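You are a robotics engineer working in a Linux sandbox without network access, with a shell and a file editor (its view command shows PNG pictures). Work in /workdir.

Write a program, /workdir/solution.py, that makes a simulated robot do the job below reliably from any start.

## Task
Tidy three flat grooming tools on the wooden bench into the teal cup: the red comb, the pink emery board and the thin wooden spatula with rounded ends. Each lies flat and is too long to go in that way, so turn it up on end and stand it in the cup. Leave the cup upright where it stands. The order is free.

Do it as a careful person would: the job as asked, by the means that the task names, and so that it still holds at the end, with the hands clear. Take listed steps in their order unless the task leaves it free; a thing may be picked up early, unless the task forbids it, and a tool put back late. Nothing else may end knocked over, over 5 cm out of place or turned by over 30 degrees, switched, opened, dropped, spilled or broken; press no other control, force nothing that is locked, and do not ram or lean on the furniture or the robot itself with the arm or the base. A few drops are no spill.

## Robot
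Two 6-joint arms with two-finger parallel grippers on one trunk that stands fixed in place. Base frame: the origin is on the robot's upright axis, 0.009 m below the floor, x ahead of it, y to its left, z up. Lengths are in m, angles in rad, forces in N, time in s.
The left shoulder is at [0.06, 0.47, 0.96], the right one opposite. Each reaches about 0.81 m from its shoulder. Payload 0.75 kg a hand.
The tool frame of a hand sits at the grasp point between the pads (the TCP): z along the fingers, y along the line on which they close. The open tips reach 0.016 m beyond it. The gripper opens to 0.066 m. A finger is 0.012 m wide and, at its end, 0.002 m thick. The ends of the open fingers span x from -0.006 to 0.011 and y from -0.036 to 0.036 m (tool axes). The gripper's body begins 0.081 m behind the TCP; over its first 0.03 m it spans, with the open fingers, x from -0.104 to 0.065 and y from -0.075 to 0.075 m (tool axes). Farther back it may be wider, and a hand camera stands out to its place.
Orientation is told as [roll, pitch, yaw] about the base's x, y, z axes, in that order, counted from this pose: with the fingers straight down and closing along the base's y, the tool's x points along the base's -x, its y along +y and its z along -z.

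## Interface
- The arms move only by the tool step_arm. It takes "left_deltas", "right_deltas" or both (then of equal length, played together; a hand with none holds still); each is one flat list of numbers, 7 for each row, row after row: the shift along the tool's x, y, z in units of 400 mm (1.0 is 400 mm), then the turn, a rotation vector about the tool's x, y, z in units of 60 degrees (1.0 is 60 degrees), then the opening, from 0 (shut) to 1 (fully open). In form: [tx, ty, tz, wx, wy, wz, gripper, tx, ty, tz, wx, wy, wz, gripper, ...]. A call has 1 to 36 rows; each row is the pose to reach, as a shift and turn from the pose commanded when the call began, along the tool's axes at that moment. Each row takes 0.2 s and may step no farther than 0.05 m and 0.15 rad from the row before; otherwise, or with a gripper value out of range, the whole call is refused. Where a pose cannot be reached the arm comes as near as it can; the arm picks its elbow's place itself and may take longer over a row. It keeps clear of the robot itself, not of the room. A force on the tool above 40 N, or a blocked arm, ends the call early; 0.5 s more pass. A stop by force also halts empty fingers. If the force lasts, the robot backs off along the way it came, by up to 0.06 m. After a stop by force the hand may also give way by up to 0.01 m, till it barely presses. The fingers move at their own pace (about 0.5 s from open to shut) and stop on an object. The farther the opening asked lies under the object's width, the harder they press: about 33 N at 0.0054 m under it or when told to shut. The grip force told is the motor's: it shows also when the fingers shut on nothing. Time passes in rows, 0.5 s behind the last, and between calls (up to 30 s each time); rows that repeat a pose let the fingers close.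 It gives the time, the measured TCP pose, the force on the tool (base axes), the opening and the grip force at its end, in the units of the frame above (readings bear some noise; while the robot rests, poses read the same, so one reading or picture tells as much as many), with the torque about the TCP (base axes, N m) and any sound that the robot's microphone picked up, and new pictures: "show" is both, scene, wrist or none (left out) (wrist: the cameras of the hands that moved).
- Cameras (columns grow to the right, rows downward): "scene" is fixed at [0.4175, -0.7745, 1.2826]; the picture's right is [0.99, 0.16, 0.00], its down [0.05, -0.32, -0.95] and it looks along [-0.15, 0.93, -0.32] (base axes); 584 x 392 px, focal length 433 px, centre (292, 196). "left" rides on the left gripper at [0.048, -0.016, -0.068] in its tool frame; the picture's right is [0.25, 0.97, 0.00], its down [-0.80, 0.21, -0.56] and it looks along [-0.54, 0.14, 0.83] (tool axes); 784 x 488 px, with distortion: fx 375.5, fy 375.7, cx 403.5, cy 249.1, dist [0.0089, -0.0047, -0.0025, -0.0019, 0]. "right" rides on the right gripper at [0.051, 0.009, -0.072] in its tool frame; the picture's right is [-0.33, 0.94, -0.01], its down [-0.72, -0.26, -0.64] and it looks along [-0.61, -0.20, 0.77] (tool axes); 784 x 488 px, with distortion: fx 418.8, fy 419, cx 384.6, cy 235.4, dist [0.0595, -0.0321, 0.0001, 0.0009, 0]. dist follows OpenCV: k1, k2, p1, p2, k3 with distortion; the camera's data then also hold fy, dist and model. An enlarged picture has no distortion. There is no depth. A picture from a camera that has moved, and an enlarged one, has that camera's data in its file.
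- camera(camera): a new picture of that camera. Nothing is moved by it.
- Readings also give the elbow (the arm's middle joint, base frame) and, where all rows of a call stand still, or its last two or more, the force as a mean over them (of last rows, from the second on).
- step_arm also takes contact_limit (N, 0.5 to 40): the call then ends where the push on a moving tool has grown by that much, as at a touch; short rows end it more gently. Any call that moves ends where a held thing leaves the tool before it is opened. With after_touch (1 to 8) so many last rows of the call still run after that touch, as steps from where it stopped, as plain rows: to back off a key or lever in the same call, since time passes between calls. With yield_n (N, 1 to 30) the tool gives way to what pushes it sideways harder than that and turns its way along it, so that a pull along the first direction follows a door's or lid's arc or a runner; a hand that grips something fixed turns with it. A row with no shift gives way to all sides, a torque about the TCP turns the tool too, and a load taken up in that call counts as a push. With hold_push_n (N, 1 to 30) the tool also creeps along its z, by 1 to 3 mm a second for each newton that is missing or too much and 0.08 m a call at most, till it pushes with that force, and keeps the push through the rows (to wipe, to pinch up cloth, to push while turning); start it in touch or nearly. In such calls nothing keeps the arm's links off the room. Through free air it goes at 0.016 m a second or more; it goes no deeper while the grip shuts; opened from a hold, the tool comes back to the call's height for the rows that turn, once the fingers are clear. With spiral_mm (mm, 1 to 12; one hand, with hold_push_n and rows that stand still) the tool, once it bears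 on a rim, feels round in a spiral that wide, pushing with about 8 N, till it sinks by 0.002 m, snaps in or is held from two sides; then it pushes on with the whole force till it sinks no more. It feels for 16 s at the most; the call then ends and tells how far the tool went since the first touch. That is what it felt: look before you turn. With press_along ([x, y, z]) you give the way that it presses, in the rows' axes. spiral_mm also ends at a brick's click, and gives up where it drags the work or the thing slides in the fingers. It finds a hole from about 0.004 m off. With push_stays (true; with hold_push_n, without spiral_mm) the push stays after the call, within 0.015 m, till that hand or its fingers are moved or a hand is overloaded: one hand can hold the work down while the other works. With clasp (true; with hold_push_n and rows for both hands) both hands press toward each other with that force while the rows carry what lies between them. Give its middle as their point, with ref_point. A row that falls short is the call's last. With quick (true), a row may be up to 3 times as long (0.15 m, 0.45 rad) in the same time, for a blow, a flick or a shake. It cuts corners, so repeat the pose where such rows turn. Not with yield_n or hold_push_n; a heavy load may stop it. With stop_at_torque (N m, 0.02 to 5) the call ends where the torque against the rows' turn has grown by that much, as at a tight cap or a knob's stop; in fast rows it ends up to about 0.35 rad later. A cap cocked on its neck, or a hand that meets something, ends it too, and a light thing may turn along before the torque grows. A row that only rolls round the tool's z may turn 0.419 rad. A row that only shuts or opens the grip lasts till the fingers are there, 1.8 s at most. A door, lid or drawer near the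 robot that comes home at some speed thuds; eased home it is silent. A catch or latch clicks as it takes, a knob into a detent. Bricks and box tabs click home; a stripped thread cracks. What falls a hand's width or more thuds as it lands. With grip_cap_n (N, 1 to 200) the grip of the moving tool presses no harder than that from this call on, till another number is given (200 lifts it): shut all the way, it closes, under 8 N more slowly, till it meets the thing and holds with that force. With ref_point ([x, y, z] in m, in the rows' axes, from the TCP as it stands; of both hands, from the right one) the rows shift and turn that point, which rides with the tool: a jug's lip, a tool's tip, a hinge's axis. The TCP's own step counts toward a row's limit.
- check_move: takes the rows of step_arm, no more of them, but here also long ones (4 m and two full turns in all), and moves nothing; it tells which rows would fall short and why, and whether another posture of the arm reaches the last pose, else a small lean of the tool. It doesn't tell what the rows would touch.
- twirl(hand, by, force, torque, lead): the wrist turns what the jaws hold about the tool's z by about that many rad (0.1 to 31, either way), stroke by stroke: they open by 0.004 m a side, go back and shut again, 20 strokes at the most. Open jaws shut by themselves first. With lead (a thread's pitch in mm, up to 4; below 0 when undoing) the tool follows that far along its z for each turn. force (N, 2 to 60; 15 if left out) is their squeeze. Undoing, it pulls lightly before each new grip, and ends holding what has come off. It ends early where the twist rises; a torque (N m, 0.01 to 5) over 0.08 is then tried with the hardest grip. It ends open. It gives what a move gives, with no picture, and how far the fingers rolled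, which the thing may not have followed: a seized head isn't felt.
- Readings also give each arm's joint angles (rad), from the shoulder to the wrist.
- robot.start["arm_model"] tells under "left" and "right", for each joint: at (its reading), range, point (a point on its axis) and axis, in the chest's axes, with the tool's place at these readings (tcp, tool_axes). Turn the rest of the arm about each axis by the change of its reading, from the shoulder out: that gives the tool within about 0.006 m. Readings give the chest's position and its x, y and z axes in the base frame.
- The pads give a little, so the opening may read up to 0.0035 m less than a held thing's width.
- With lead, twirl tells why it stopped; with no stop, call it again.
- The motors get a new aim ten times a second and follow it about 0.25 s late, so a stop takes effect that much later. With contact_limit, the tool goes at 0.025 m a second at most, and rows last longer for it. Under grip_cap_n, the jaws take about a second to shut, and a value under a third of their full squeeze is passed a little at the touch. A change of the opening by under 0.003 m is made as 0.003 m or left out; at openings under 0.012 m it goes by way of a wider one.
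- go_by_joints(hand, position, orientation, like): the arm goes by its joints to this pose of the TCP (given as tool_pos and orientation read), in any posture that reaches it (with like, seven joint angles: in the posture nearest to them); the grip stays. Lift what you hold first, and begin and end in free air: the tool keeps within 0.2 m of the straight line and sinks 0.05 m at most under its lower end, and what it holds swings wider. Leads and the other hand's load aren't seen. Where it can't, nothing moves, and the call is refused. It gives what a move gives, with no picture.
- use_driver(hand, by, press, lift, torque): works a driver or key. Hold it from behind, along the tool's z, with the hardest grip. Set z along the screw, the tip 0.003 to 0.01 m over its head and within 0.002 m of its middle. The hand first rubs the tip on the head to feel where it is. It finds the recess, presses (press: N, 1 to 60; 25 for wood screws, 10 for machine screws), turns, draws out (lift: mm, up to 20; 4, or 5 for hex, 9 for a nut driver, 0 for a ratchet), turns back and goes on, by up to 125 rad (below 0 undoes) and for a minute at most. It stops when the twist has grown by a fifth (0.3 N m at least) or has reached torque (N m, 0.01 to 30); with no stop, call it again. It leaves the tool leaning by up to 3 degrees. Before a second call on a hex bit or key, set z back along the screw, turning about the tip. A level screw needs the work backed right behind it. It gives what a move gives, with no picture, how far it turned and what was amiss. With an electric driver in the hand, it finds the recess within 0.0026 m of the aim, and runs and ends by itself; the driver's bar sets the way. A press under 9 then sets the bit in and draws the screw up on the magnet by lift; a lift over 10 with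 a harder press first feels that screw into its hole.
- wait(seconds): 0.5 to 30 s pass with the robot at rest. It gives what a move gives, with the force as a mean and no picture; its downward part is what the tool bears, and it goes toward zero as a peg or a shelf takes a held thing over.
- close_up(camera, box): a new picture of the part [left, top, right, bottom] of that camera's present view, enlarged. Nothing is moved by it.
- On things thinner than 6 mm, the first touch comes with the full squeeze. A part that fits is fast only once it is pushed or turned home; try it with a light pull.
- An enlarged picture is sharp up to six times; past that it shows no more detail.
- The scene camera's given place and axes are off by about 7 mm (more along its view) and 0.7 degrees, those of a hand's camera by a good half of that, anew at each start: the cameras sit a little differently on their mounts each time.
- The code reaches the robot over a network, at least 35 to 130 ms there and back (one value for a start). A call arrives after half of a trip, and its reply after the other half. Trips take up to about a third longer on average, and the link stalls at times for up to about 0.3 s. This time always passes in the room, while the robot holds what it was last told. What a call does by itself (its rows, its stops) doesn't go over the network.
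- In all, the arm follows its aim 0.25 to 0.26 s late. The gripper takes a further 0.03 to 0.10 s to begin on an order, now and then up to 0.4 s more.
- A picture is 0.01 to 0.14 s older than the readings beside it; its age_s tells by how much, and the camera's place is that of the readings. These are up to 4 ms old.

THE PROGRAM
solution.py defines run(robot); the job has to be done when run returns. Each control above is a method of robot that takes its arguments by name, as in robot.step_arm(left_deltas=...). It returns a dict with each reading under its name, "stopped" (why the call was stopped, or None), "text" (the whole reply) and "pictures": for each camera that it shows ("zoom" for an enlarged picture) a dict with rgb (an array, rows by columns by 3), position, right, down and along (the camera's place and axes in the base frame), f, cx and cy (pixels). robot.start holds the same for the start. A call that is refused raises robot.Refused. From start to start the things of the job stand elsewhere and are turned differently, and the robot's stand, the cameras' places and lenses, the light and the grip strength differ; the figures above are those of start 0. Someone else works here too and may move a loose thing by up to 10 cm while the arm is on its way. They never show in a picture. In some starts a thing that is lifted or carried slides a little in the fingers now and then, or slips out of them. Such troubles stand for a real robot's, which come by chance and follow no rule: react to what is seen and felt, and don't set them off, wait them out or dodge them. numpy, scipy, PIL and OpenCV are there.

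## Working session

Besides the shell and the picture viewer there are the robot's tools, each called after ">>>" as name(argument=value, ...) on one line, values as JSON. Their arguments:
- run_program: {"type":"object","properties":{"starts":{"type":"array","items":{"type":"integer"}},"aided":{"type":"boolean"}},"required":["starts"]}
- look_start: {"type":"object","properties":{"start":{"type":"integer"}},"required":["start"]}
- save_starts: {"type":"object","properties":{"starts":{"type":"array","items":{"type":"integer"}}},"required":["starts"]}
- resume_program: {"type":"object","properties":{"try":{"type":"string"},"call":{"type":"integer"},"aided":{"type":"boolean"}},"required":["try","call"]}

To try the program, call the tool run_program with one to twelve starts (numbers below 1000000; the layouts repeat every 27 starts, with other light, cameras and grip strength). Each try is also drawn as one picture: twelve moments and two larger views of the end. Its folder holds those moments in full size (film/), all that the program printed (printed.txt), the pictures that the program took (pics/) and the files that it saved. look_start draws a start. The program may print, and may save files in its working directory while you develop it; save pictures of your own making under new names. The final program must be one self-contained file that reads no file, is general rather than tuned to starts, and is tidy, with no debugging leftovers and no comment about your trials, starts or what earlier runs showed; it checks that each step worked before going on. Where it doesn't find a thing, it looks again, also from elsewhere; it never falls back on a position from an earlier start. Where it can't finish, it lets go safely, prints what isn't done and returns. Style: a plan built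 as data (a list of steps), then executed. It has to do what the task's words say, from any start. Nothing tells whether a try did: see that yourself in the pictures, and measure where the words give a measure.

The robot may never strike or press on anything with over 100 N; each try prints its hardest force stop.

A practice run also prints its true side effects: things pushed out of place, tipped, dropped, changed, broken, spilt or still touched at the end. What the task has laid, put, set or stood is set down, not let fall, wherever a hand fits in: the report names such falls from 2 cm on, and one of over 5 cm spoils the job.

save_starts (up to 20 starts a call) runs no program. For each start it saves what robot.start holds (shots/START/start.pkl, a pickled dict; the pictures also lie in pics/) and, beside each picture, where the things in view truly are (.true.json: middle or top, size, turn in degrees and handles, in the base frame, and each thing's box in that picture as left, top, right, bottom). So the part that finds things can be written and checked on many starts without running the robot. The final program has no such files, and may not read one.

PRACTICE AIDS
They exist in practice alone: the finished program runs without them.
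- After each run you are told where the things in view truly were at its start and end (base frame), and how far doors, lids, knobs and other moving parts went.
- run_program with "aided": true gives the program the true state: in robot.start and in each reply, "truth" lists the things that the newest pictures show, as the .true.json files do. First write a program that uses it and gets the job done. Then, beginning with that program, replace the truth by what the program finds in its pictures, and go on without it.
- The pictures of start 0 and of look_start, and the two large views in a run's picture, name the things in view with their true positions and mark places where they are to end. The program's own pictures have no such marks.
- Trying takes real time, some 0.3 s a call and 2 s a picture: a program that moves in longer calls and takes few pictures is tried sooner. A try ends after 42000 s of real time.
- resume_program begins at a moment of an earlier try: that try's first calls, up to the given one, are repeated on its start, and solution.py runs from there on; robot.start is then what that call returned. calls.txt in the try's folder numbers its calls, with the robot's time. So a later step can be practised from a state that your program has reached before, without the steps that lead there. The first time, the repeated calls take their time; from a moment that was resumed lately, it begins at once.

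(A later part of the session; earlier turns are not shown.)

```bash
cd /workdir && ls && wc -l src/*.py && ls runs | tail -8 && cat src/a_head.py src/b_arm.py
```

```text
build.sh
dev
pics
runs
shots
solution.py
src
src_v1
start0
  164 src/a_head.py
  185 src/b_arm.py
  232 src/c_vision.py
   54 src/d_belief.py
  259 src/e_world.py
  347 src/f_plan.py
  317 src/g_job.py
 1558 total
015_start0
016_start54
016_start59
017_start33
017_start57
017_start58
017_start64
017_start66
"""Stand the comb, the emery board and the wooden spatula in the teal cup.

Each tool is pinched by its edges near one end with the fingers leaning, turned
until it hangs down, and lowered to the cup's floor while the free hand watches.
It is left leaning on a part of the rim of its own, so the middle stays free.
One Kalman filter, fed with outlines from the hand cameras, holds the places of
the things, the bench's height and the errors of the arms' readings.
"""
import itertools
from collections import Counter
from dataclasses import dataclass, replace

import cv2
import numpy as np
from scipy.optimize import least_squares
from scipy.spatial import ConvexHull, cKDTree
from scipy.spatial.transform import Rotation

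UP = np.array([0.0, 0.0, 1.0])
DEGREE = np.pi / 180
SIDES = {"left": 1, "right": -1}

FINGERS_DOWN = np.diag([-1.0, 1.0, -1.0])
FULL_GAP = 0.066
FINGER_CORNER = np.array([0.0085, 0.0, 0.016])

BENCH_HEIGHT, BENCH_SPREAD = 0.86, 0.015
WORK_AREA = (0.16, 0.69), (-0.50, 0.50)


@dataclass(frozen=True)
class Shape:
    """Nominal size of a thing; tint weighs log R, G, B so that it stands out from the bench by about 1."""
    name: str
    length: float
    width: float
    height: float
    corner: float
    tint: tuple


COMB = Shape("comb", 0.160, 0.032, 0.005, 0.002, (1.6, -1.6, 0.0))
EMERY_BOARD = Shape("emery board", 0.150, 0.018, 0.005, 0.008, (4.6, -6.9, 2.3))
SPATULA = Shape("spatula", 0.150, 0.018, 0.004, 0.008, (8.0, 0.0, -8.0))
CUP = Shape("cup", 0.068, 0.068, 0.100, 0.034, (-2.0, 2.0, 0.0))
CUP_WALL, CUP_FLOOR, CUP_FOOT = 0.003, 0.004, 0.030
TOOLS = (COMB, EMERY_BOARD, SPATULA)


class Setback(Exception):
    """A step did not work out."""


class Impasse(Setback):
    """A step did not work out, and trying it again at once would not help."""


# ---------------------------------------------------------------- geometry

def unit(vectors):
    vectors = np.asarray(vectors, float)
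    return vectors / np.maximum(np.linalg.norm(vectors, axis=-1, keepdims=True), 1e-12)


def turn(vector):
    return cv2.Rodrigues(np.asarray(vector, float))[0]


def turn_vector(matrix):
    return Rotation.from_matrix(matrix).as_rotvec()


def heading(angle):
    return np.array([np.cos(angle), np.sin(angle), 0.0])


def bearing(vector):
    return np.arctan2(vector[1], vector[0])


def wrapped(angle):
    return (angle + np.pi) % (2 * np.pi) - np.pi


def angle_about(axis, first, second):
    return np.arctan2(axis @ np.cross(first, second), first @ second - (first @ axis) * (second @ axis))


class Pose:
    """A rigid frame: its origin and its axes as columns."""

    def __init__(self, place=(0.0, 0.0, 0.0), axes=np.eye(3)):
        self.place, self.axes = np.asarray(place, float), np.asarray(axes, float)

    @staticmethod
    def from_vector(vector):
        return Pose(vector[:3], turn(vector[3:6]))

    def __matmul__(self, other):
        return Pose(self.apply(other.place), self.axes @ other.axes)

    def apply(self, points):
        return np.asarray(points) @ self.axes.T + self.place

    def inverse(self):
        return Pose(-self.place @ self.axes, self.axes.T)

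    def shifted(self, by):
        return Pose(self.place + by, self.axes)

    def toward(self, other, share):
        return Pose(self.place + share * (other.place - self.place),
                    turn(share * turn_vector(other.axes @ self.axes.T)) @ self.axes)

    def gap_to(self, other):
        """Distance and angle between two poses."""
        cosine = (np.trace(self.axes.T @ other.axes) - 1) / 2
        return np.linalg.norm(other.place - self.place), np.arccos(np.clip(cosine, -1, 1))


def leaning(yaw, lean):
    """Hand axes with the fingers tipped from straight down toward the bearing yaw."""
    return turn(yaw * UP) @ turn([0, -lean, 0]) @ FINGERS_DOWN


def box_points(*spans, spacing=0.02):
    lines = [np.linspace(low, high, int(abs(high - low) / spacing) + 2) for low, high in spans]
    return np.stack(np.meshgrid(*lines), axis=-1).reshape(-1, len(spans))


def finger_points(gap, side, depths=(0.0, 0.02, 0.04, 0.06, 0.08)):
    """Corners of slices through one tapering finger, so far behind its tip, in the hand's frame."""
    return np.array([(x, side * (gap / 2 + y), FINGER_CORNER[2] - depth) for depth in depths
                     for x in (-0.0011 - 0.346 * depth, FINGER_CORNER[0] + 0.205 * depth)
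                     for y in (0.092 * depth, 0.0021 + 0.43 * depth)])


def hand_parts(gap):
    """The hand as convex clouds of points: fingers, their rail, camera, motor and wrist."""
    return [*(finger_points(gap, finger, np.linspace(0, 0.08, 9)) for finger in (-1, 1)),
            box_points((-0.025, 0.030), (-0.075, 0.075), (-0.105, -0.081)),
            box_points((0.035, 0.070), (-0.036, 0.036), (-0.100, -0.060)),
            box_points((-0.104, -0.040), (-0.025, 0.025), (-0.140, -0.088), spacing=0.03),
            box_points((-0.035, 0.035), (-0.040, 0.040), (-0.270, -0.120), spacing=0.045)]


def tip_of(tool):
    """The middle of a tool's end. A thing's own frame lies under its middle, x along it."""
    return np.array([tool.length / 2, 0.0, tool.height / 2])


def blade(tool):
    """Points all over a tool's middle plane."""
    return box_points(*((-size / 2, size / 2) for size in (tool.length, tool.width)),
                      spacing=0.006) @ np.eye(2, 3) + tool.height / 2 * UP


def rim_radius(tool):
    """How far from the cup's axis a tool passes the rim when it leans there."""
    return np.sqrt((CUP.corner - CUP_WALL) ** 2 - (tool.width / 2) ** 2) - tool.height / 2


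def opposite(side):
    return "left" if side == "right" else "right"

# ---------------------------------------------------------------- arms

DRIVEN = np.array([True, True, False, True, True, True, True])


class Kinematics:
    """Forward and inverse kinematics of one arm, elbow up and wrist bent forward."""

    def __init__(self, model, chest):
        self.at = np.array(model["at"])
        self.lowest, self.highest = np.transpose(model["range"]) + np.outer([0.01, -0.01], DRIVEN)
        self.lowest[[3, 5]] = 0.2, 0.12
        self.points = np.array(model["point"]) + chest
        self.axes = unit(model["axis"])
        self.home = Pose(np.array(model["tcp"]) + chest, turn(turn_vector(np.transpose(model["tool_axes"]))))
        self.shoulder = self.points[1]

    def link(self, joints, count):
        """How the link behind the first count joints has moved from the model's posture."""
        moved = Pose()
        for point, axis, angle in zip(self.points[:count], self.axes, joints - self.at):
            step = turn(axis * angle)
            moved = moved @ Pose(point - step @ point, step)
        return moved

    def forward(self, joints):
        return self.link(joints, 7) @ self.home

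    def carried(self, postures, points):
        """Where points of the hand's frame are in each of many postures."""
        points = self.home.apply(points)
        for point, axis, angles in zip(self.points[::-1], self.axes[::-1], (postures - self.at).T[::-1]):
            points = point + (points - point) @ Rotation.from_rotvec(-np.outer(angles, axis)).as_matrix()
        return points

    def forearm(self, joints):
        return self.link(joints, 4).apply(np.linspace(self.points[3], self.points[5], 10))

    def inverse(self, pose):
        """Joint angles for a pose, or None beyond the arm's length."""
        elbow, wrist, fingers = self.points[3], self.points[5], self.home.axes[:, 2]
        upper, fore = elbow - self.shoulder, wrist - elbow
        whole = pose @ self.home.inverse()
        goal = whole.apply(wrist) - self.shoulder
        bend = (goal @ goal - upper @ upper - fore @ fore) / (2 * np.linalg.norm(upper) * np.linalg.norm(fore))
        if abs(bend) >= 1:
            return None
        axes, by = self.axes, np.zeros(7)
        by[0] = angle_about(axes[0], upper + fore, goal)
        by[3] = np.arccos(bend) - angle_about(axes[3], upper, fore)
        by[1] = angle_about(axes[1], upper + turn(axes[3] * by[3]) @ fore, turn(-axes[0] * by[0]) @ goal)
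        rest = (turn(axes[0] * by[0]) @ turn(axes[1] * (by[1] + by[3]))).T @ whole.axes
        by[5] = np.arccos(np.clip(unit(fore) @ rest @ fingers, -1, 1)) - angle_about(axes[5], fore, fingers)
        by[4] = angle_about(axes[4], turn(axes[5] * by[5]) @ fingers, rest @ fingers)
        rest = (turn(axes[4] * by[4]) @ turn(axes[5] * by[5])).T @ rest
        by[6] = angle_about(axes[6], self.home.axes[:, 0], rest @ self.home.axes[:, 0])
        return wrapped(self.at + by)

    def room(self, joints):
        """How far a posture is from a joint's end, a straight elbow and a straight wrist; 1 is ample."""
        above, below = joints - self.lowest, self.highest - joints
        return np.array([np.minimum(above, below)[DRIVEN].min() / 0.3, above[3] / 0.7, above[5] / 0.5])

    def allows(self, joints):
        return joints is not None and self.room(joints).min() > 0

    def strain(self, joints):
        """0 for an easy posture, infinite for one that leaves no room for corrections."""
        room = np.zeros(1) if joints is None else self.room(joints)
        return np.inf if room.min() < 0.25 else float(3 * (np.maximum(1 - room, 0) ** 2).sum())


class Arm:
    """One arm, driven along joint paths with its sag and friction made up for."""

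    def __init__(self, robot, side):
        self.robot, self.side = robot, side
        self.kinematics = Kinematics(robot.start["arm_model"][side], robot.start["chest position"])
        self.opening = FULL_GAP
        self.read(robot.start)
        self.aim, self.aim_known = self.joints, False

    def read(self, reply):
        axes = Rotation.from_euler("xyz", reply[f"{self.side}_orientation"]).as_matrix() @ FINGERS_DOWN
        self.pose = Pose(reply[f"{self.side}_tool_pos"], axes)
        self.joints = np.array(reply[f"{self.side}_joint angles"])
        self.force = np.array(reply[f"{self.side}_force"])
        self.gap = reply[f"{self.side}_finger_gap"]

    @staticmethod
    def lag(joints):
        """Middle and half width of the band by which each joint trails its aim."""
        load = 0.019 + 0.015 * np.sin(joints[1])
        return (np.array([0, -load, 0, -0.007, 0.006 * np.sin(joints[4]), 0, 0]),
                np.array([0.0025, 0.007 + 0.5 * load, 1e-9, 0.006, 0.003, 0.004, 0.003]))

    def anchor(self):
        """In free air, make the commanded pose known by commanding it outright."""
        if self.aim_known:
            return
        aim = self.joints + self.lag(self.joints)[0]
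        pose = self.kinematics.forward(aim)
        orientation = Rotation.from_matrix(pose.axes @ FINGERS_DOWN).as_euler("xyz")
        try:
            reply = self.robot.go_by_joints(hand=self.side, position=pose.place.tolist(),
                                            orientation=orientation.tolist(), like=aim.tolist())
        except self.robot.Refused:
            return
        self.read(reply)
        self.aim, self.aim_known = aim, not reply["stopped"]

    def command(self, aims):
        """Send joint aims as rows; a call that ends early is a Setback."""
        forward, rows = self.kinematics.forward, []
        for last, aim in zip([self.aim, *aims], aims):
            distance, angle = forward(last).gap_to(forward(aim))
            rows += list(np.linspace(last, aim, int(max(distance / 0.045, angle / 0.135)) + 2)[1:])
        for part in np.array_split(rows, -(-len(rows) // 21)):
            back, deltas = forward(self.aim).inverse(), []
            for aim in part:
                step = back @ forward(aim)
                deltas += [*step.place / 0.4, *turn_vector(step.axes) / (60 * DEGREE), self.opening / FULL_GAP]
            try:
                reply = self.robot.step_arm(**{f"{self.side}_deltas": [float(value) for value in deltas]})
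            except self.robot.Refused as refusal:
                raise Setback(f"a move was refused: {refusal}") from refusal
            self.read(reply)
            self.aim = part[-1]
            if reply["stopped"]:
                self.aim, self.aim_known = self.joints, False
                raise Setback(f"the {self.side} arm stopped: {reply['stopped']}")

    def follow(self, path):
        """Go through joint postures, leading each joint by its lag in the way it moves."""
        middle, half = self.lag(self.joints)
        slack, aims = np.clip((self.aim - self.joints - middle) / half, -3, 3), []
        for last, joints in zip([self.joints, *path], path):
            step = joints - last
            beyond = np.maximum(slack * np.sign(step) - 1, 0) * np.exp(-abs(step) / 0.05)
            slack = np.where(step > 0, np.minimum(slack + step / 0.0015, 1 + beyond),
                             np.maximum(slack + step / 0.0015, -1 - beyond))
            middle, half = self.lag(joints)
            aims.append(joints + middle + half * slack)
        self.command(aims + aims[-1:])

    def solve(self, pose):
        joints = self.kinematics.inverse(pose)
        if not self.kinematics.allows(joints):
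            raise Setback(f"a pose is out of the {self.side} arm's reach")
        return joints

    def glide(self, goal, step=0.015):
        """Move the hand along a straight line."""
        distance, angle = self.pose.gap_to(goal)
        shares = np.linspace(0, 1, int(max(distance, angle * 0.2) / step) + 2)[1:]
        self.follow([self.solve(self.pose.toward(goal, share)) for share in shares])

    def settle(self, goal, step=0.015):
        """Glide to a pose and correct what is left."""
        for _ in range(3):
            distance, angle = self.pose.gap_to(goal)
            if distance < 0.002 and angle < 0.7 * DEGREE:
                break
            self.glide(goal, step)

    def push(self, by):
        """Shift the aim alone, whether or not the hand can follow."""
        self.command([self.aim + self.solve(self.pose.shifted(by)) - self.solve(self.pose)] * 2)

    def feel_down(self, limit):
        """Go on downward in small steps until something bears the hand; False if nothing does within limit."""
        heights, forces = [self.pose.place[2]], [self.force[2]]
        while heights[0] - heights[-1] < limit and len(heights) < 4 + limit / 0.002:
            self.push(-0.002 * UP)
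            heights.append(self.pose.place[2])
            forces.append(self.force[2])
            if len(heights) > 2 and (heights[-3] - heights[-1] < 0.001 or
                                     heights[-2] - heights[-1] < 0.0006 and forces[-1] - forces[-3] > 4):
                return True
        return False

    def grip(self, opening):
        self.opening = min(opening, FULL_GAP)
        self.command([self.aim] * 5)
```

```bash
cd /workdir && cat src/g_job.py
```

```text
# ---------------------------------------------------------------- the job

class Job:
    """The steps. Each checks its own outcome and raises a Setback if it did not work."""

    def __init__(self, robot):
        self.world = World(robot)
        self.grasp = self.stand = self.spot = None
        self.failed_grasps, self.failed_stands, self.shifts = [], [], Counter()
        self.way_down = []
        for side in SIDES:
            self.world.look(side, robot.start["pictures"][side])

    @property
    def arm(self):
        return self.world.arms[self.grasp.side]

    def holding(self, tool):
        return self.world.place(tool) in SIDES and self.arm.gap > 0.002

    def hand_on_tool(self, tool):
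        return self.world.pose(tool).inverse() @ self.world.hand(self.arm.side)

    def standing_hand(self, tool, height):
        return self.stand.tool(tool, self.world.pose(CUP).place, height) @ self.hand_on_tool(tool)

    def tip(self, tool):
        """Where the held tool's tip is, from the middle of the cup's foot."""
        return self.world.pose(tool).apply(tip_of(tool) * self.world.scale(tool)) - self.world.pose(CUP).place

    def swing(self, side, hand):
        """Take a hand through the free air to a pose."""
        world, arm = self.world, self.world.arms[side]
        if max(world.hand(side).gap_to(hand)) > 0.03:
            arm.anchor()
            arm.follow(route(world, side, hand, world.hand(side).inverse().apply(blades(world, side)[::9])))

    def descend(self, hand, step, exactly=False):
        """Move the working hand along a line among the things, and note the way back."""
        self.way_down.append(self.arm.pose)
        (self.arm.settle if exactly else self.arm.glide)(self.world.reading(self.arm.side, hand), step)

    def rise(self, tool):
        """Go up until the hand and its load clear what stands in the cup."""
        world, side = self.world, self.arm.side
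        load = self.hand_on_tool(tool).inverse().apply(tip_of(tool)) if self.holding(tool) else FINGER_CORNER
        self.way_down = []
        self.arm.glide(world.reading(side, raised(world, side, world.hand(side), load)), 0.02)

    def require(self, *shapes, failure=Setback):
        for shape in shapes:
            if self.world.place(shape) is None:
                raise failure(f"the {shape.name} is not to be seen")

    def check_grip(self, tool):
        if abs(self.arm.gap + 0.001 - tool.width) > 0.004:
            raise Setback("it is not between the fingers")

    def inspect(self, tool, sides, may_hide=False):
        """See how the tool sits in the fingers now, for it may slide."""
        self.check_grip(tool)
        for slide in (spread([3, 0.2, 1], [1, 3, 0.3]), spread([10, 1, 3], [8, 20, 2])):
            self.world.belief.loosen(tool, slide)
            if any([tool in self.world.look(side) for side in sides]):
                return
            sides = list(SIDES)
        if not may_hide:
            raise Setback("it is not to be seen in the fingers")

    def watch(self, side, other_hands, wanted):
        """Look at the cup with a free hand, from one side after another until a wanted thing shows."""
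        for hand in watch_poses(self.world, side, other_hands)[:7:3]:
            self.swing(side, hand)
            if wanted in self.world.look(side):
                return True
        return False

    def clear_hands(self, _):
        for side, arm in self.world.arms.items():
            arm.opening = FULL_GAP
            self.swing(side, rest_pose(side))
        for side in SIDES:
            self.world.look(side)

    def locate(self, tool):
        """Look from one place after another until the tool and the cup are known."""
        for side, hand in lookouts(self.world):
            if self.world.place(CUP) and self.world.place(tool):
                break
            if self.world.place(tool) != side:
                if not self.holding(tool):
                    self.swing(opposite(side), rest_pose(opposite(side)))
                if arms_apart(self.world, side, hand, [self.world.hand(opposite(side))]) > 0.06:
                    self.swing(side, hand)
                    self.world.look(side)
        self.require(CUP, tool, failure=Impasse)

    def choose(self, tool):
        """Choose a grasp by an end. A tool that is hemmed in gets extra steps, to lay it elsewhere first."""
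        world = self.world
        take, cost = best_take(world, tool, self.failed_grasps)
        if cost > HEMMED_IN and self.shifts[tool] < 4:
            for shift, shift_cost in rank_grasps(world, tool, SHIFT_GRASPS, self.failed_grasps)[:30:5]:
                spot = choose_spot(world, tool, shift) if shift_cost < cost - 0.5 else None
                if spot:
                    self.grasp, self.spot = shift, spot
                    self.shifts[tool] += 1
                    return SHIFT
        if take is None:
            world.lose(tool)
            raise Impasse("neither hand can take it from where it lies")
        self.grasp, self.spot = take, None
        return ()

    def approach(self, tool):
        """Bring the open fingers down astride the tool, looking again on the way."""
        world, grasp = self.world, self.grasp
        planned = grasp_path(world, tool, grasp, world.pose(tool))
        self.failed_grasps.append(planned[0])
        self.swing(opposite(grasp.side), rest_pose(opposite(grasp.side)))
        self.swing(grasp.side, planned[-1])
        self.arm.opening = tool.width + FINGER_ROOM
        for station in (2, 1, 0):
            if tool not in world.look(grasp.side) and station == 0:
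                world.lose(tool)
            self.require(tool, CUP)
            path = grasp_path(world, tool, grasp, world.pose(tool))
            distance, angle = planned[0].gap_to(path[0])
            if distance > 0.03 or angle > 0.3 or cup_clearance(world, tool, path) < 0.004:
                raise Setback("things have moved")
            if station:
                self.descend(path[station], 0.012 * station, exactly=True)
        self.descend(path[0].shifted(0.008 * UP), 0.003)

    def pinch(self, tool):
        """Touch the bench, make sure that the tool lies between the fingers, and shut them."""
        world, side = self.world, self.arm.side
        touched = self.arm.feel_down(0.014)
        if tool not in world.look(side):
            raise Setback("it is not to be seen between the fingers")
        lying = world.pose(tool)
        along, across, above = (self.grasp.facing(lying).inverse() @ world.hand(side)).apply(FINGER_CORNER)
        if abs(along + tool.length / 2 - self.grasp.inset) > 0.01 or abs(across) > 0.008 or above > 0.006:
            raise Setback("the fingers came down beside the place")
        if touched:
            world.note_touch(side)
        self.arm.grip(0.0)
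        self.check_grip(tool)
        self.failed_grasps.pop()
        self.spot = self.spot or lying
        lean = angle_about(world.hand(side).axes[:, 1], world.hand(side).axes[:, 2], -UP)
        world.assume(tool, Whereabouts(side, Pose(FINGER_CORNER, leaning(0, lean).T), along),
                     spread([2, 1, 1.5], [4, 2, 1.5]) + abs(self.grasp.skew) * spread([6, 0, 0], [0, 0, 6]))
        self.grasp = replace(self.grasp, skew=0.0)

    def lift(self, tool):
        self.arm.glide(self.arm.pose.shifted(0.03 * UP), 0.008)
        self.inspect(tool, [self.arm.side])
        self.rise(tool)
        self.check_grip(tool)

    def carry(self, tool):
        """Turn the tool up on end above the cup, bring the other hand to watch, and think again on what it sees."""
        world, side, self.stand = self.world, self.arm.side, None
        for _ in range(4):
            self.check_grip(tool)
            self.require(CUP)
            present = self.stand
            self.stand = choose_stand(world, tool, side, self.hand_on_tool(tool), present, self.failed_stands)
            hands = [self.standing_hand(tool, height) for height in STAND_HEIGHTS]
            distance, angle = world.hand(side).gap_to(hands[0])
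            if present and distance < 0.03 and angle < 0.25:
                return
            self.swing(opposite(side), rest_pose(opposite(side)))
            self.swing(side, hands[0])
            world.belief.loosen(tool, spread([4, 0.5, 1], [2, 5, 1]))
            if not self.watch(opposite(side), hands, CUP):
                self.failed_stands.append(self.stand)
                world.lose(CUP)
        raise Setback("things do not keep still")

    def lower(self, tool):
        """Steer the tip into the cup and feel for the floor."""
        side, watcher = self.arm.side, opposite(self.arm.side)
        self.failed_stands.append(self.stand)
        for height in (TRAVEL_HEIGHT, 0.115, 0.085, 0.024):
            self.inspect(tool, [side, watcher] if height > CUP.height else [watcher], may_hide=height < CUP.height / 2)
            self.require(CUP)
            lined_up = self.standing_hand(tool, self.tip(tool)[2])
            if self.world.hand(side).gap_to(lined_up)[0] > (0.04 if height == TRAVEL_HEIGHT else 0.02):
                raise Setback("things have moved")
            self.descend(lined_up, 0.015, exactly=True)
            self.descend(self.standing_hand(tool, height), 0.008)
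        for _ in range(3):
            if not self.arm.feel_down(self.tip(tool)[2] + 0.006) or self.tip(tool)[2] < CUP_FLOOR + 0.007:
                break
        self.inspect(tool, [watcher], may_hide=True)
        self.require(CUP)
        tip = self.tip(tool)
        if np.hypot(*tip[:2]) > CUP.corner or tip[2] > CUP_FLOOR + 0.018:
            raise Setback("its tip did not reach the cup's floor")
        self.failed_stands = []

    def release(self, tool):
        """Open a little, and back away the way the fingers point."""
        standing = self.world.bench().inverse() @ self.world.pose(tool) @ Pose([tool.length / 2, 0, 0])
        self.world.assume(tool, Whereabouts(IN_CUP, standing, tool.length / 2), spread(3, [8, 3, 3]))
        self.arm.grip(self.arm.gap + 0.013)
        self.arm.glide(self.arm.pose.shifted(-0.035 * self.arm.pose.axes[:, 2] + 0.015 * UP), 0.01)
        self.rise(tool)
        self.arm.opening = FULL_GAP

    def confirm(self, tool):
        """See the tool stand in the upright cup."""
        world, side = self.world, self.arm.side
        seen = tool in world.look(opposite(side))
        self.require(CUP)
        if not self.watch(side, [world.hand(opposite(side))], CUP if seen else tool) and not seen:
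            world.lose(tool)
        if world.place(tool) != IN_CUP:
            raise Setback("it is not to be seen in the cup")

    def lay_down(self, tool):
        """Lay the held tool flat on the chosen spot, or where it lay."""
        world, side = self.world, self.arm.side
        path = grasp_path(world, tool, self.grasp, self.spot)
        self.swing(opposite(side), rest_pose(opposite(side)))
        self.swing(side, path[-1])
        self.descend(path[1], 0.015, exactly=True)
        self.descend(path[0].shifted(0.008 * UP), 0.003)
        self.arm.feel_down(0.016)
        world.assume(tool, Whereabouts(ON_BENCH, world.bench().inverse() @ self.spot), LYING_DOUBT)
        self.arm.grip(tool.width + FINGER_ROOM)
        self.arm.glide(self.arm.pose.shifted(0.025 * UP))
        if tool not in world.look(side):
            world.lose(tool)
        self.rise(tool)

    def back_out(self, tool):
        """Bring the working hand into free air by the way it came."""
        if self.grasp is None:
            return
        if not self.holding(tool):
            if self.world.place(tool) in SIDES:
                self.world.lose(tool)
            if self.arm.opening == 0:
                self.arm.grip(tool.width + FINGER_ROOM / 2)
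        for pose in reversed(self.way_down):
            if pose.place[2] > self.arm.pose.place[2] + 0.005:
                self.arm.glide(pose, 0.012)
        self.rise(tool)
        if not self.holding(tool):
            self.arm.opening = FULL_GAP


@dataclass(frozen=True)
class Step:
    action: str
    tool: Shape = None


FETCH = ("locate", "choose", "approach", "pinch", "lift")
SHIFT = ("approach", "pinch", "lift", "lay_down", "locate", "choose")
STAND = ("carry", "lower", "release", "confirm")
TRIES, ROUNDS = 6, 2


def steps(actions, tool):
    return [Step(action, tool) for action in actions]


def make_plan(tools):
    return [Step("clear_hands"), *(step for tool in tools for step in steps(FETCH + STAND, tool)), Step("clear_hands")]


def remedy(job, tool, setbacks):
    """The actions that follow so many setbacks with one tool."""
    if setbacks >= TRIES + 3:
        return ()
    if tool is None:
        return ("clear_hands",)
    afresh = FETCH + STAND if setbacks < TRIES else ()
    if not job.holding(tool):
        return ("back_out", *afresh)
    if afresh and setbacks % 3 and job.grasp.inset == END_INSET:
        return ("back_out", "locate", *STAND)
    return ("back_out", "lay_down", *afresh)


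def execute(job, plan):
    """Work through the steps. After a setback, that tool's steps are planned anew."""
    queue, setbacks = list(plan), Counter()
    while queue:
        step = queue.pop(0)
        if job.world.place(step.tool) == IN_CUP and step.action not in ("back_out", "confirm"):
            continue
        try:
            actions = getattr(job, step.action)(step.tool) or ()
        except Setback as setback:
            print(f"Setback in {step.action}{f' ({step.tool.name})' if step.tool else ''}: {setback}")
            setbacks[step.tool] = max(setbacks[step.tool] + 1, TRIES * isinstance(setback, Impasse))
            queue = list(itertools.dropwhile(lambda later: later.tool is step.tool, queue))
            actions = remedy(job, step.tool, setbacks[step.tool])
        queue[:0] = steps(actions, step.tool)


def run(robot):
    job, missing = Job(robot), TOOLS
    for _ in range(ROUNDS):
        execute(job, make_plan(missing))
        missing = [tool for tool in TOOLS if job.world.place(tool) != IN_CUP]
        if not missing:
            print("All three tools stand in the cup.")
            return
    print(f"Not done: {', '.join(tool.name for tool in missing)} not stood in the cup.")
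```

```bash
cd /workdir && cat src/f_plan.py
```

```text
# ---------------------------------------------------------------- choosing poses

END_INSET = 0.023
FINGER_ROOM = 0.024
TRAVEL_HEIGHT = 0.185
HEMMED_IN = 2.0
STAND_TILT = 7 * DEGREE
STAND_HEIGHTS = (TRAVEL_HEIGHT, 0.12, 0.06, CUP_FLOOR)


@dataclass(frozen=True)
class Grasp:
    """A pinch by the edges, inset from one end; the fingers lean toward the other end (way 1 or -1), the tip.

    Where room is short they come down askew, and turn the tool as they shut.
    """
    side: str
    way: int = 1
    lean: float = 27 * DEGREE
    inset: float = END_INSET
    skew: float = 0.0

    def facing(self, lying):
        """A lying tool's pose with its x toward the tip."""
        return lying @ Pose(axes=np.diag([self.way, self.way, 1.0]))

    def hand_on(self, tool):
        axes = leaning(self.skew, self.lean)
        return Pose([self.inset - tool.length / 2, 0, 0] - axes @ FINGER_CORNER, axes)


SHIFT_GRASPS = [Grasp(side, way, lean * DEGREE, inset, skew * DEGREE) for side, way, lean, inset, skew in
                itertools.product(SIDES, (1, -1), (0, 9, 18, 26, 35), (0.014, 0.035, 0.06, 0.09, 0.115, 0.136),
                                  (0, -15, 15, -28, 28))]


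@dataclass(frozen=True)
class Stand:
    """How a tool goes into the cup.

    The hand points toward azimuth. The tool ends leaning away from the hand (way 1) or toward
    it (-1), so far aside. To spare the arm, its tip may lead by the angle stretch on the way.
    """
    azimuth: float
    way: int
    stretch: float
    aside: float = 0.0

    @property
    def sector(self):
        return self.azimuth + (self.way < 0) * np.pi

    def tool(self, tool, cup, height):
        """The tool's pose with its tip so high above the bench."""
        tilt = self.way * STAND_TILT - self.stretch * max(height - 0.03, 0) / (TRAVEL_HEIGHT - 0.03)
        out = rim_radius(tool) - 0.003 - (CUP.height - CUP_FLOOR) * np.tan(STAND_TILT)
        hanging = Pose([self.way * out, self.aside, height], turn([0, np.pi / 2 + tilt, 0]) @ turn([np.pi, 0, 0]))
        return Pose(cup, turn(self.azimuth * UP)) @ hanging @ Pose(-tip_of(tool))


def shortfall(distance, wanted):
    return np.maximum(1 - distance / wanted, 0) ** 2


def nearest(points, others):
    return cKDTree(others).query(points)[0].min() if len(others) else np.inf


def cheapest(costs):
    """The option of least cost and that cost; None if there is no finite one."""
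    best = min(costs, key=costs.get, default=None)
    return (best, costs[best]) if best is not None and np.isfinite(costs[best]) else (None, np.inf)


def nearer_side(pose):
    return "left" if pose.place[1] > 0 else "right"


def blades(world, place, but=None):
    return np.vstack([np.zeros((0, 3))] + [world.pose(tool).apply(blade(tool))
                                           for tool in TOOLS if world.place(tool) == place and tool is not but])


def wall_clearance(world, points):
    offsets = points - world.pose(CUP).place
    return np.maximum(np.hypot(offsets[:, 0], offsets[:, 1]) - CUP.corner, offsets[:, 2] - CUP.height).min()


def path_strain(world, side, hands):
    """The worst strain along a short path of hand poses; infinite if the wrist has to flip."""
    strain, postures = world.arms[side].kinematics.strain, []
    for hand in hands:
        postures.append(world.posture(side, hand))
        if np.isinf(strain(postures[-1])):
            return np.inf
    return np.inf if abs(np.diff(postures, axis=0)).max(initial=0) > 1.2 else max(map(strain, postures))


def reachable_stands(world, tool, side, hand_on_tool):
    """The ways in which this hand can stand the tool in the cup, with their strain."""
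    cup, costs = world.pose(CUP).place, {}
    radial = round(bearing(cup - world.arms[side].kinematics.shoulder) / DEGREE, -1)
    for offset, way in itertools.product(range(-90, 91, 10), (1, -1)):
        options = {}
        for stretch in (0, 15, 30):
            stand = Stand((radial + offset) * DEGREE, way, stretch * DEGREE)
            hands = [stand.tool(tool, cup, height) @ hand_on_tool for height in STAND_HEIGHTS]
            if cheapest(options)[1] > stretch / 100:
                options[stand] = path_strain(world, side, hands) + stretch / 100
        stand, cost = cheapest(options)
        points = hands[-1].apply(np.vstack(hand_parts(tool.width + FINGER_ROOM / 2)))
        clearance, heights = wall_clearance(world, points), points[:, 2] - cup[2]
        if stand and clearance > 0.002 and heights.min() > 0.01:
            clutter = world.clutter(points[heights < heights.min() + 0.02], 0.03)
            costs[stand] = (cost + 6 * shortfall(clearance, 0.018) + 12 * shortfall(heights.min(), 0.03)
                            + (1 + 12 * clutter) * shortfall(heights.min(), 0.1))
    return costs


class Insertions:
    """All the stands open to one tool, with the space that it and the fingers take in each."""

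    def __init__(self, world, tool, side, hand_on_tool):
        costs = {replace(stand, aside=aside): cost + 30 * abs(aside)
                 for stand, cost in reachable_stands(world, tool, side, hand_on_tool).items()
                 for aside in (0.0, -0.006, 0.006)}
        self.stands, self.costs = list(costs), np.array(list(costs.values()))
        cup, points = world.pose(CUP).place, blade(tool)
        fingers = hand_on_tool.apply(np.vstack(hand_parts(tool.width + FINGER_ROOM / 2)[:2]))
        poses = [[stand.tool(tool, cup, height) for height in np.linspace(CUP_FLOOR, 0.16, 12)] for stand in costs]
        self.resting = [way[0].apply(points) for way in poses]
        self.fingers = [way[0].apply(fingers) for way in poses]
        end = points[points[:, 0] == points[:, 0].max()]
        self.swept = [np.vstack([way[0].apply(points[::3]), *(pose.apply(end) for pose in way)]) for way in poses]

    def jostle(self, standing):
        """For each stand, how badly it gets in the way of points of tools that stand in the cup."""
        tree = cKDTree(standing)
        return sum(weight * shortfall(tree.query(points, distance_upper_bound=wanted)[0].min(axis=1), wanted)
                   for points, weight, wanted in ((self.swept, 3, 0.012), (self.fingers, 6, 0.022)))


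def choose_stand(world, tool, side, hand_on_tool, present, failures):
    """The stand that keeps best clear of the tools in the cup and leaves most room for those to come.

    The present choice is favoured; stands like a failed one cost more.
    """
    turns = [Insertions(world, tool, side, hand_on_tool)]
    if not turns[0].stands:
        raise Setback("the hand cannot stand it in the cup")
    turns[0].costs += [sum(abs(wrapped(stand.sector - failed.sector)) < 0.4 for failed in failures)
                       - 0.8 * (stand == present) for stand in turns[0].stands]
    for other in TOOLS:
        if other is not tool and world.place(other) == ON_BENCH:
            grasp, cost = best_take(world, other)
            grasp = grasp if cost < HEMMED_IN else Grasp(nearer_side(world.pose(other)))
            later = Insertions(world, other, grasp.side, grasp.hand_on(other))
            turns += [later] if later.stands else []
    picks, total = np.ix_(*(range(len(options.stands)) for options in turns)), 0
    for index, options in enumerate(turns):
        total = total + (options.costs + options.jostle(blades(world, IN_CUP)))[picks[index]]
        for earlier, pick in zip(turns[:index], picks):
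            total = total + np.array([options.jostle(points) for points in earlier.resting])[pick, picks[index]]
    return turns[0].stands[np.unravel_index(total.argmin(), total.shape)[0]]


def raised(world, side, hand, load=FINGER_CORNER):
    """The hand with it and a point of its load at travel height, tipped outward as far as the arm needs."""
    axis, costs = np.cross(heading(bearing(hand.place - world.arms[side].kinematics.shoulder)), UP), {}
    for angle in np.arange(0, 70, 10) * DEGREE:
        if cheapest(costs)[1] > angle:
            tipped = Pose(hand.place, turn(angle * axis) @ hand.axes)
            lowest = tipped.apply([FINGER_CORNER, load])[:, 2].min() - world.bench().place[2]
            option = tipped.shifted(max(TRAVEL_HEIGHT - lowest, 0) * UP)
            costs[option] = path_strain(world, side, [option]) + angle
    return min(costs, key=costs.get)


def grasp_path(world, tool, grasp, lying):
    """Hand poses from the pinch up to travel height."""
    pinch = grasp.facing(lying) @ grasp.hand_on(tool)
    low = pinch.shifted(0.025 * UP)
    high = raised(world, grasp.side, low, grasp.hand_on(tool).inverse().apply(tip_of(tool)))
    return [pinch, *(low.toward(high, share) for share in (0.0, 0.25, 0.55, 1.0))]


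def cup_clearance(world, tool, path):
    """How near the open hand comes to the cup and what stands in it."""
    points = np.vstack(hand_parts(tool.width + FINGER_ROOM))
    points = np.vstack([hand.apply(points) for hand in path[:-1]])
    return min(wall_clearance(world, points), nearest(points, blades(world, IN_CUP)))


def occupied(world, tool, points):
    """The share of these points of the bench at which something other than the tool may lie."""
    own = abs(world.pose(tool).inverse().apply(points))[:, :2] < [tool.length / 2 + 0.01, tool.width / 2 + 0.01]
    return np.mean(~world.bare(points) & ~own.all(axis=1))


def grasp_cost(world, tool, grasp, lying):
    """What speaks against a grasp: strain, an odd lean, the cup nearby, anything but bare bench under the hand."""
    if np.isinf(path_strain(world, grasp.side, [grasp.facing(lying) @ grasp.hand_on(tool)])):
        return np.inf
    path = grasp_path(world, tool, grasp, lying)
    strain, clearance = path_strain(world, grasp.side, path), cup_clearance(world, tool, path)
    pinched = (path[0] @ replace(grasp, skew=0.0).hand_on(tool).inverse()).apply(blade(tool))
    if np.isinf(strain) or clearance < 0.008 or grasp.skew and wall_clearance(world, pinched) < 0:
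        return np.inf
    clutter = sum(world.clutter(path[0].apply(part), 0.012) for part in hand_parts(tool.width + FINGER_ROOM)[:4])
    clutter += 2 * occupied(world, tool, pinched)
    oddness = ((grasp.lean - Grasp.lean) / 0.35) ** 2 + 4 * abs(grasp.inset - END_INSET) + 3 * abs(grasp.skew)
    return strain + oddness + 0.1 * (grasp.side != nearer_side(lying)) + 3 * shortfall(clearance, 0.04) + 3 * clutter


def end_grasps(world, tool, leans):
    """The grasps by an end from which the tool can well be stood in the cup."""
    grasps = [Grasp(side, lean=lean * DEGREE) for side, lean in itertools.product(SIDES, leans)]
    return [replace(grasp, way=way) for grasp in grasps
            if cheapest(reachable_stands(world, tool, grasp.side, grasp.hand_on(tool)))[1] < 3 for way in (1, -1)]


def rank_grasps(world, tool, grasps, failures):
    """Those of the grasps that are possible, each with its cost, best first; those like a failed one cost more."""
    lying, options = world.pose(tool), []
    for grasp in grasps:
        gaps = [failed.gap_to(grasp.facing(lying) @ grasp.hand_on(tool)) for failed in failures]
        alike = sum(distance < 0.015 and angle < 0.2 for distance, angle in gaps)
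        options.append((grasp, grasp_cost(world, tool, grasp, lying) + 0.4 * alike))
    return sorted((option for option in options if np.isfinite(option[1])), key=lambda option: option[1])


def best_take(world, tool, failures=()):
    """The best grasp by an end and its cost."""
    return [*rank_grasps(world, tool, end_grasps(world, tool, (12, 19, 27, 35)), failures), (None, np.inf)][0]


def choose_spot(world, tool, grasp):
    """A pose on the bare bench to which a grasp can bring a tool, and from which it can be taken by an end."""
    lying, takes, costs = world.pose(tool), end_grasps(world, tool, [27]), {}
    others = np.vstack([blades(world, ON_BENCH, tool), world.pose(CUP).apply(ring(CUP, 0.0))])
    patch = blade(replace(tool, length=tool.length + 0.04, width=tool.width + 0.05, height=0.0))[::3]
    for (x, y), spin in itertools.product(box_points((-0.2, 0.2), (-0.3, 0.3), spacing=0.051), range(-90, 91, 30)):
        spot = Pose(lying.place + [x, y, 0], turn(spin * DEGREE * UP) @ lying.axes)
        effort, points = 4 * np.hypot(x, y) + abs(spin) / 300, spot.apply(patch)
        if effort >= cheapest(costs)[1] or points[:, 0].min() < world.front + 0.02:
            continue
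        if occupied(world, tool, points) < 0.02 and nearest(points, others) > 0.015:
            costs[spot] = effort + grasp_cost(world, tool, replace(grasp, skew=0.0), spot)
            if np.isfinite(costs[spot]):
                costs[spot] += min((grasp_cost(world, tool, take, spot) for take in takes), default=np.inf)
    return cheapest(costs)[0]


def arm_points(world, side, hand):
    """The hand and its forearm."""
    return np.vstack([hand.apply(np.vstack(hand_parts(FULL_GAP))),
                      world.arms[side].kinematics.forearm(world.posture(side, hand))])


def arms_apart(world, side, hand, other_hands):
    """How near an arm with this hand pose comes to the other arm in any of its poses."""
    others = np.vstack([arm_points(world, opposite(side), other) for other in other_hands])
    return nearest(arm_points(world, side, hand), others)


def route(world, side, hand, load):
    """Joint postures that lead a hand with the points of its load to a pose.

    The even path is bent until it keeps clear of the cup with its contents and of the other
    arm, and strays neither lower nor farther out than its ends.
    """
    arm, other = world.arms[side], opposite(side)
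    kinematics, goal = arm.kinematics, arm.solve(world.reading(side, hand))
    count = int(max(abs(goal - arm.joints).max() / 0.09, world.hand(side).gap_to(hand)[0] / 0.025)) + 4
    even, orders = np.linspace(arm.joints, goal, count), np.arange(1, 4)
    waves = np.sin(np.pi * np.outer(np.linspace(0, 1, count), orders)) / orders
    body = np.vstack([*(part[ConvexHull(part).vertices] for part in hand_parts(arm.gap)), load])
    neighbour = cKDTree(arm_points(world, other, world.hand(other)))

    def places(path):
        return world.base_error(side).apply(kinematics.carried(path + world.belief[side, "joints"], body))

    def bent(bends):
        return even + waves @ bends.reshape(3, 7) * DRIVEN

    ends = places(even[[0, -1]])
    low = np.tile(np.minimum(ends.min(axis=(0, 1)), world.bench().apply([0.1, -0.5, TRAVEL_HEIGHT])), (len(body), 1))
    low[len(body) - len(load):, 0] = ends[:, len(body) - len(load):, 0].min(initial=0.35)
    high = np.maximum(ends.max(axis=(0, 1)), [0.62, 0.5, np.inf])
    crowd = [blades(world, IN_CUP), world.pose(CUP).apply(solid(CUP))] if world.place(CUP) else [np.zeros((1, 3))]
    crowd = cKDTree(np.vstack(crowd))

    def faults(bends):
        path = bent(bends)
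        points = places(path)
        excesses = (low - points, points - high, 0.045 - crowd.query(points, distance_upper_bound=0.045)[0],
                    0.07 - neighbour.query(points, distance_upper_bound=0.07)[0],
                    0.3 * np.maximum(kinematics.lowest + 0.2 - path, path + 0.1 - kinematics.highest)[:, DRIVEN])
        return np.concatenate([3 * bends, *(100 * np.maximum(excess, 0).ravel() for excess in excesses)])

    path = bent(least_squares(faults, np.zeros(21), ftol=1e-3, max_nfev=20).x)
    return list(np.clip(path[1:], kinematics.lowest, kinematics.highest))


def gaze(world, side, spot, offset, lean):
    """A hand pose from which the camera has a spot of the bench in plain view, turned by offset round that spot."""
    yaw = bearing(spot - world.arms[side].kinematics.shoulder) + offset
    return Pose(spot - (0.07 + 0.38 * lean) * heading(yaw) + 0.29 * UP, leaning(yaw, lean))


def gaze_strain(world, side, hand):
    return path_strain(world, side, [hand]) if hand.place[0] > 0.2 else np.inf


def watch_poses(world, side, other_hands):
    """Poses from which a hand's camera sees the cup while the other hand has these poses, best first."""
    azimuth, options = bearing(other_hands[-1].axes[:, 2]), []
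    for offset, lean in itertools.product(range(-60, 61, 15), (22, 30, 38)):
        hand = gaze(world, side, world.pose(CUP).place, offset * DEGREE, lean * DEGREE)
        strain = gaze_strain(world, side, hand)
        clearance = arms_apart(world, side, hand, other_hands) if np.isfinite(strain) else 0
        if clearance > 0.05:
            slant = abs(np.cos(bearing(hand.axes[:, 2]) - azimuth))
            options.append((strain + 6 * shortfall(clearance, 0.12) + 3 * (slant - 0.7) ** 2 + lean / 30, hand))
    return [hand for _, hand in sorted(options, key=lambda option: option[0])]


def rest_pose(side):
    return Pose([0.27, 0.28 * SIDES[side], 1.2], leaning(-0.6 * SIDES[side], 5 * DEGREE))


def lookouts(world):
    """Hand poses that show first where a thing was last lost, then all the work area, each part from two sides."""
    spots = (0.42, 0.0), (0.45, 0.2), (0.30, 0.05), (0.55, 0.08), (0.32, 0.28), (0.52, 0.35)
    sights = [(side, (x, y * sign), offset * sign)
              for offset, (x, y), (side, sign) in itertools.product((0.0, 0.8), spots, SIDES.items())]
    if world.last_loss is not None:
        near = nearer_side(world.last_loss)
        sights[:0] = itertools.product((near, opposite(near)), [world.last_loss.place[:2]], (0.0, 0.8))
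    for side, spot, offset in sights:
        for lean in (0, 10, 20, 30):
            hand = gaze(world, side, world.bench().apply([*spot, 0]), offset, lean * DEGREE)
            if gaze_strain(world, side, hand) < 0.5:
                yield side, hand
                break
```

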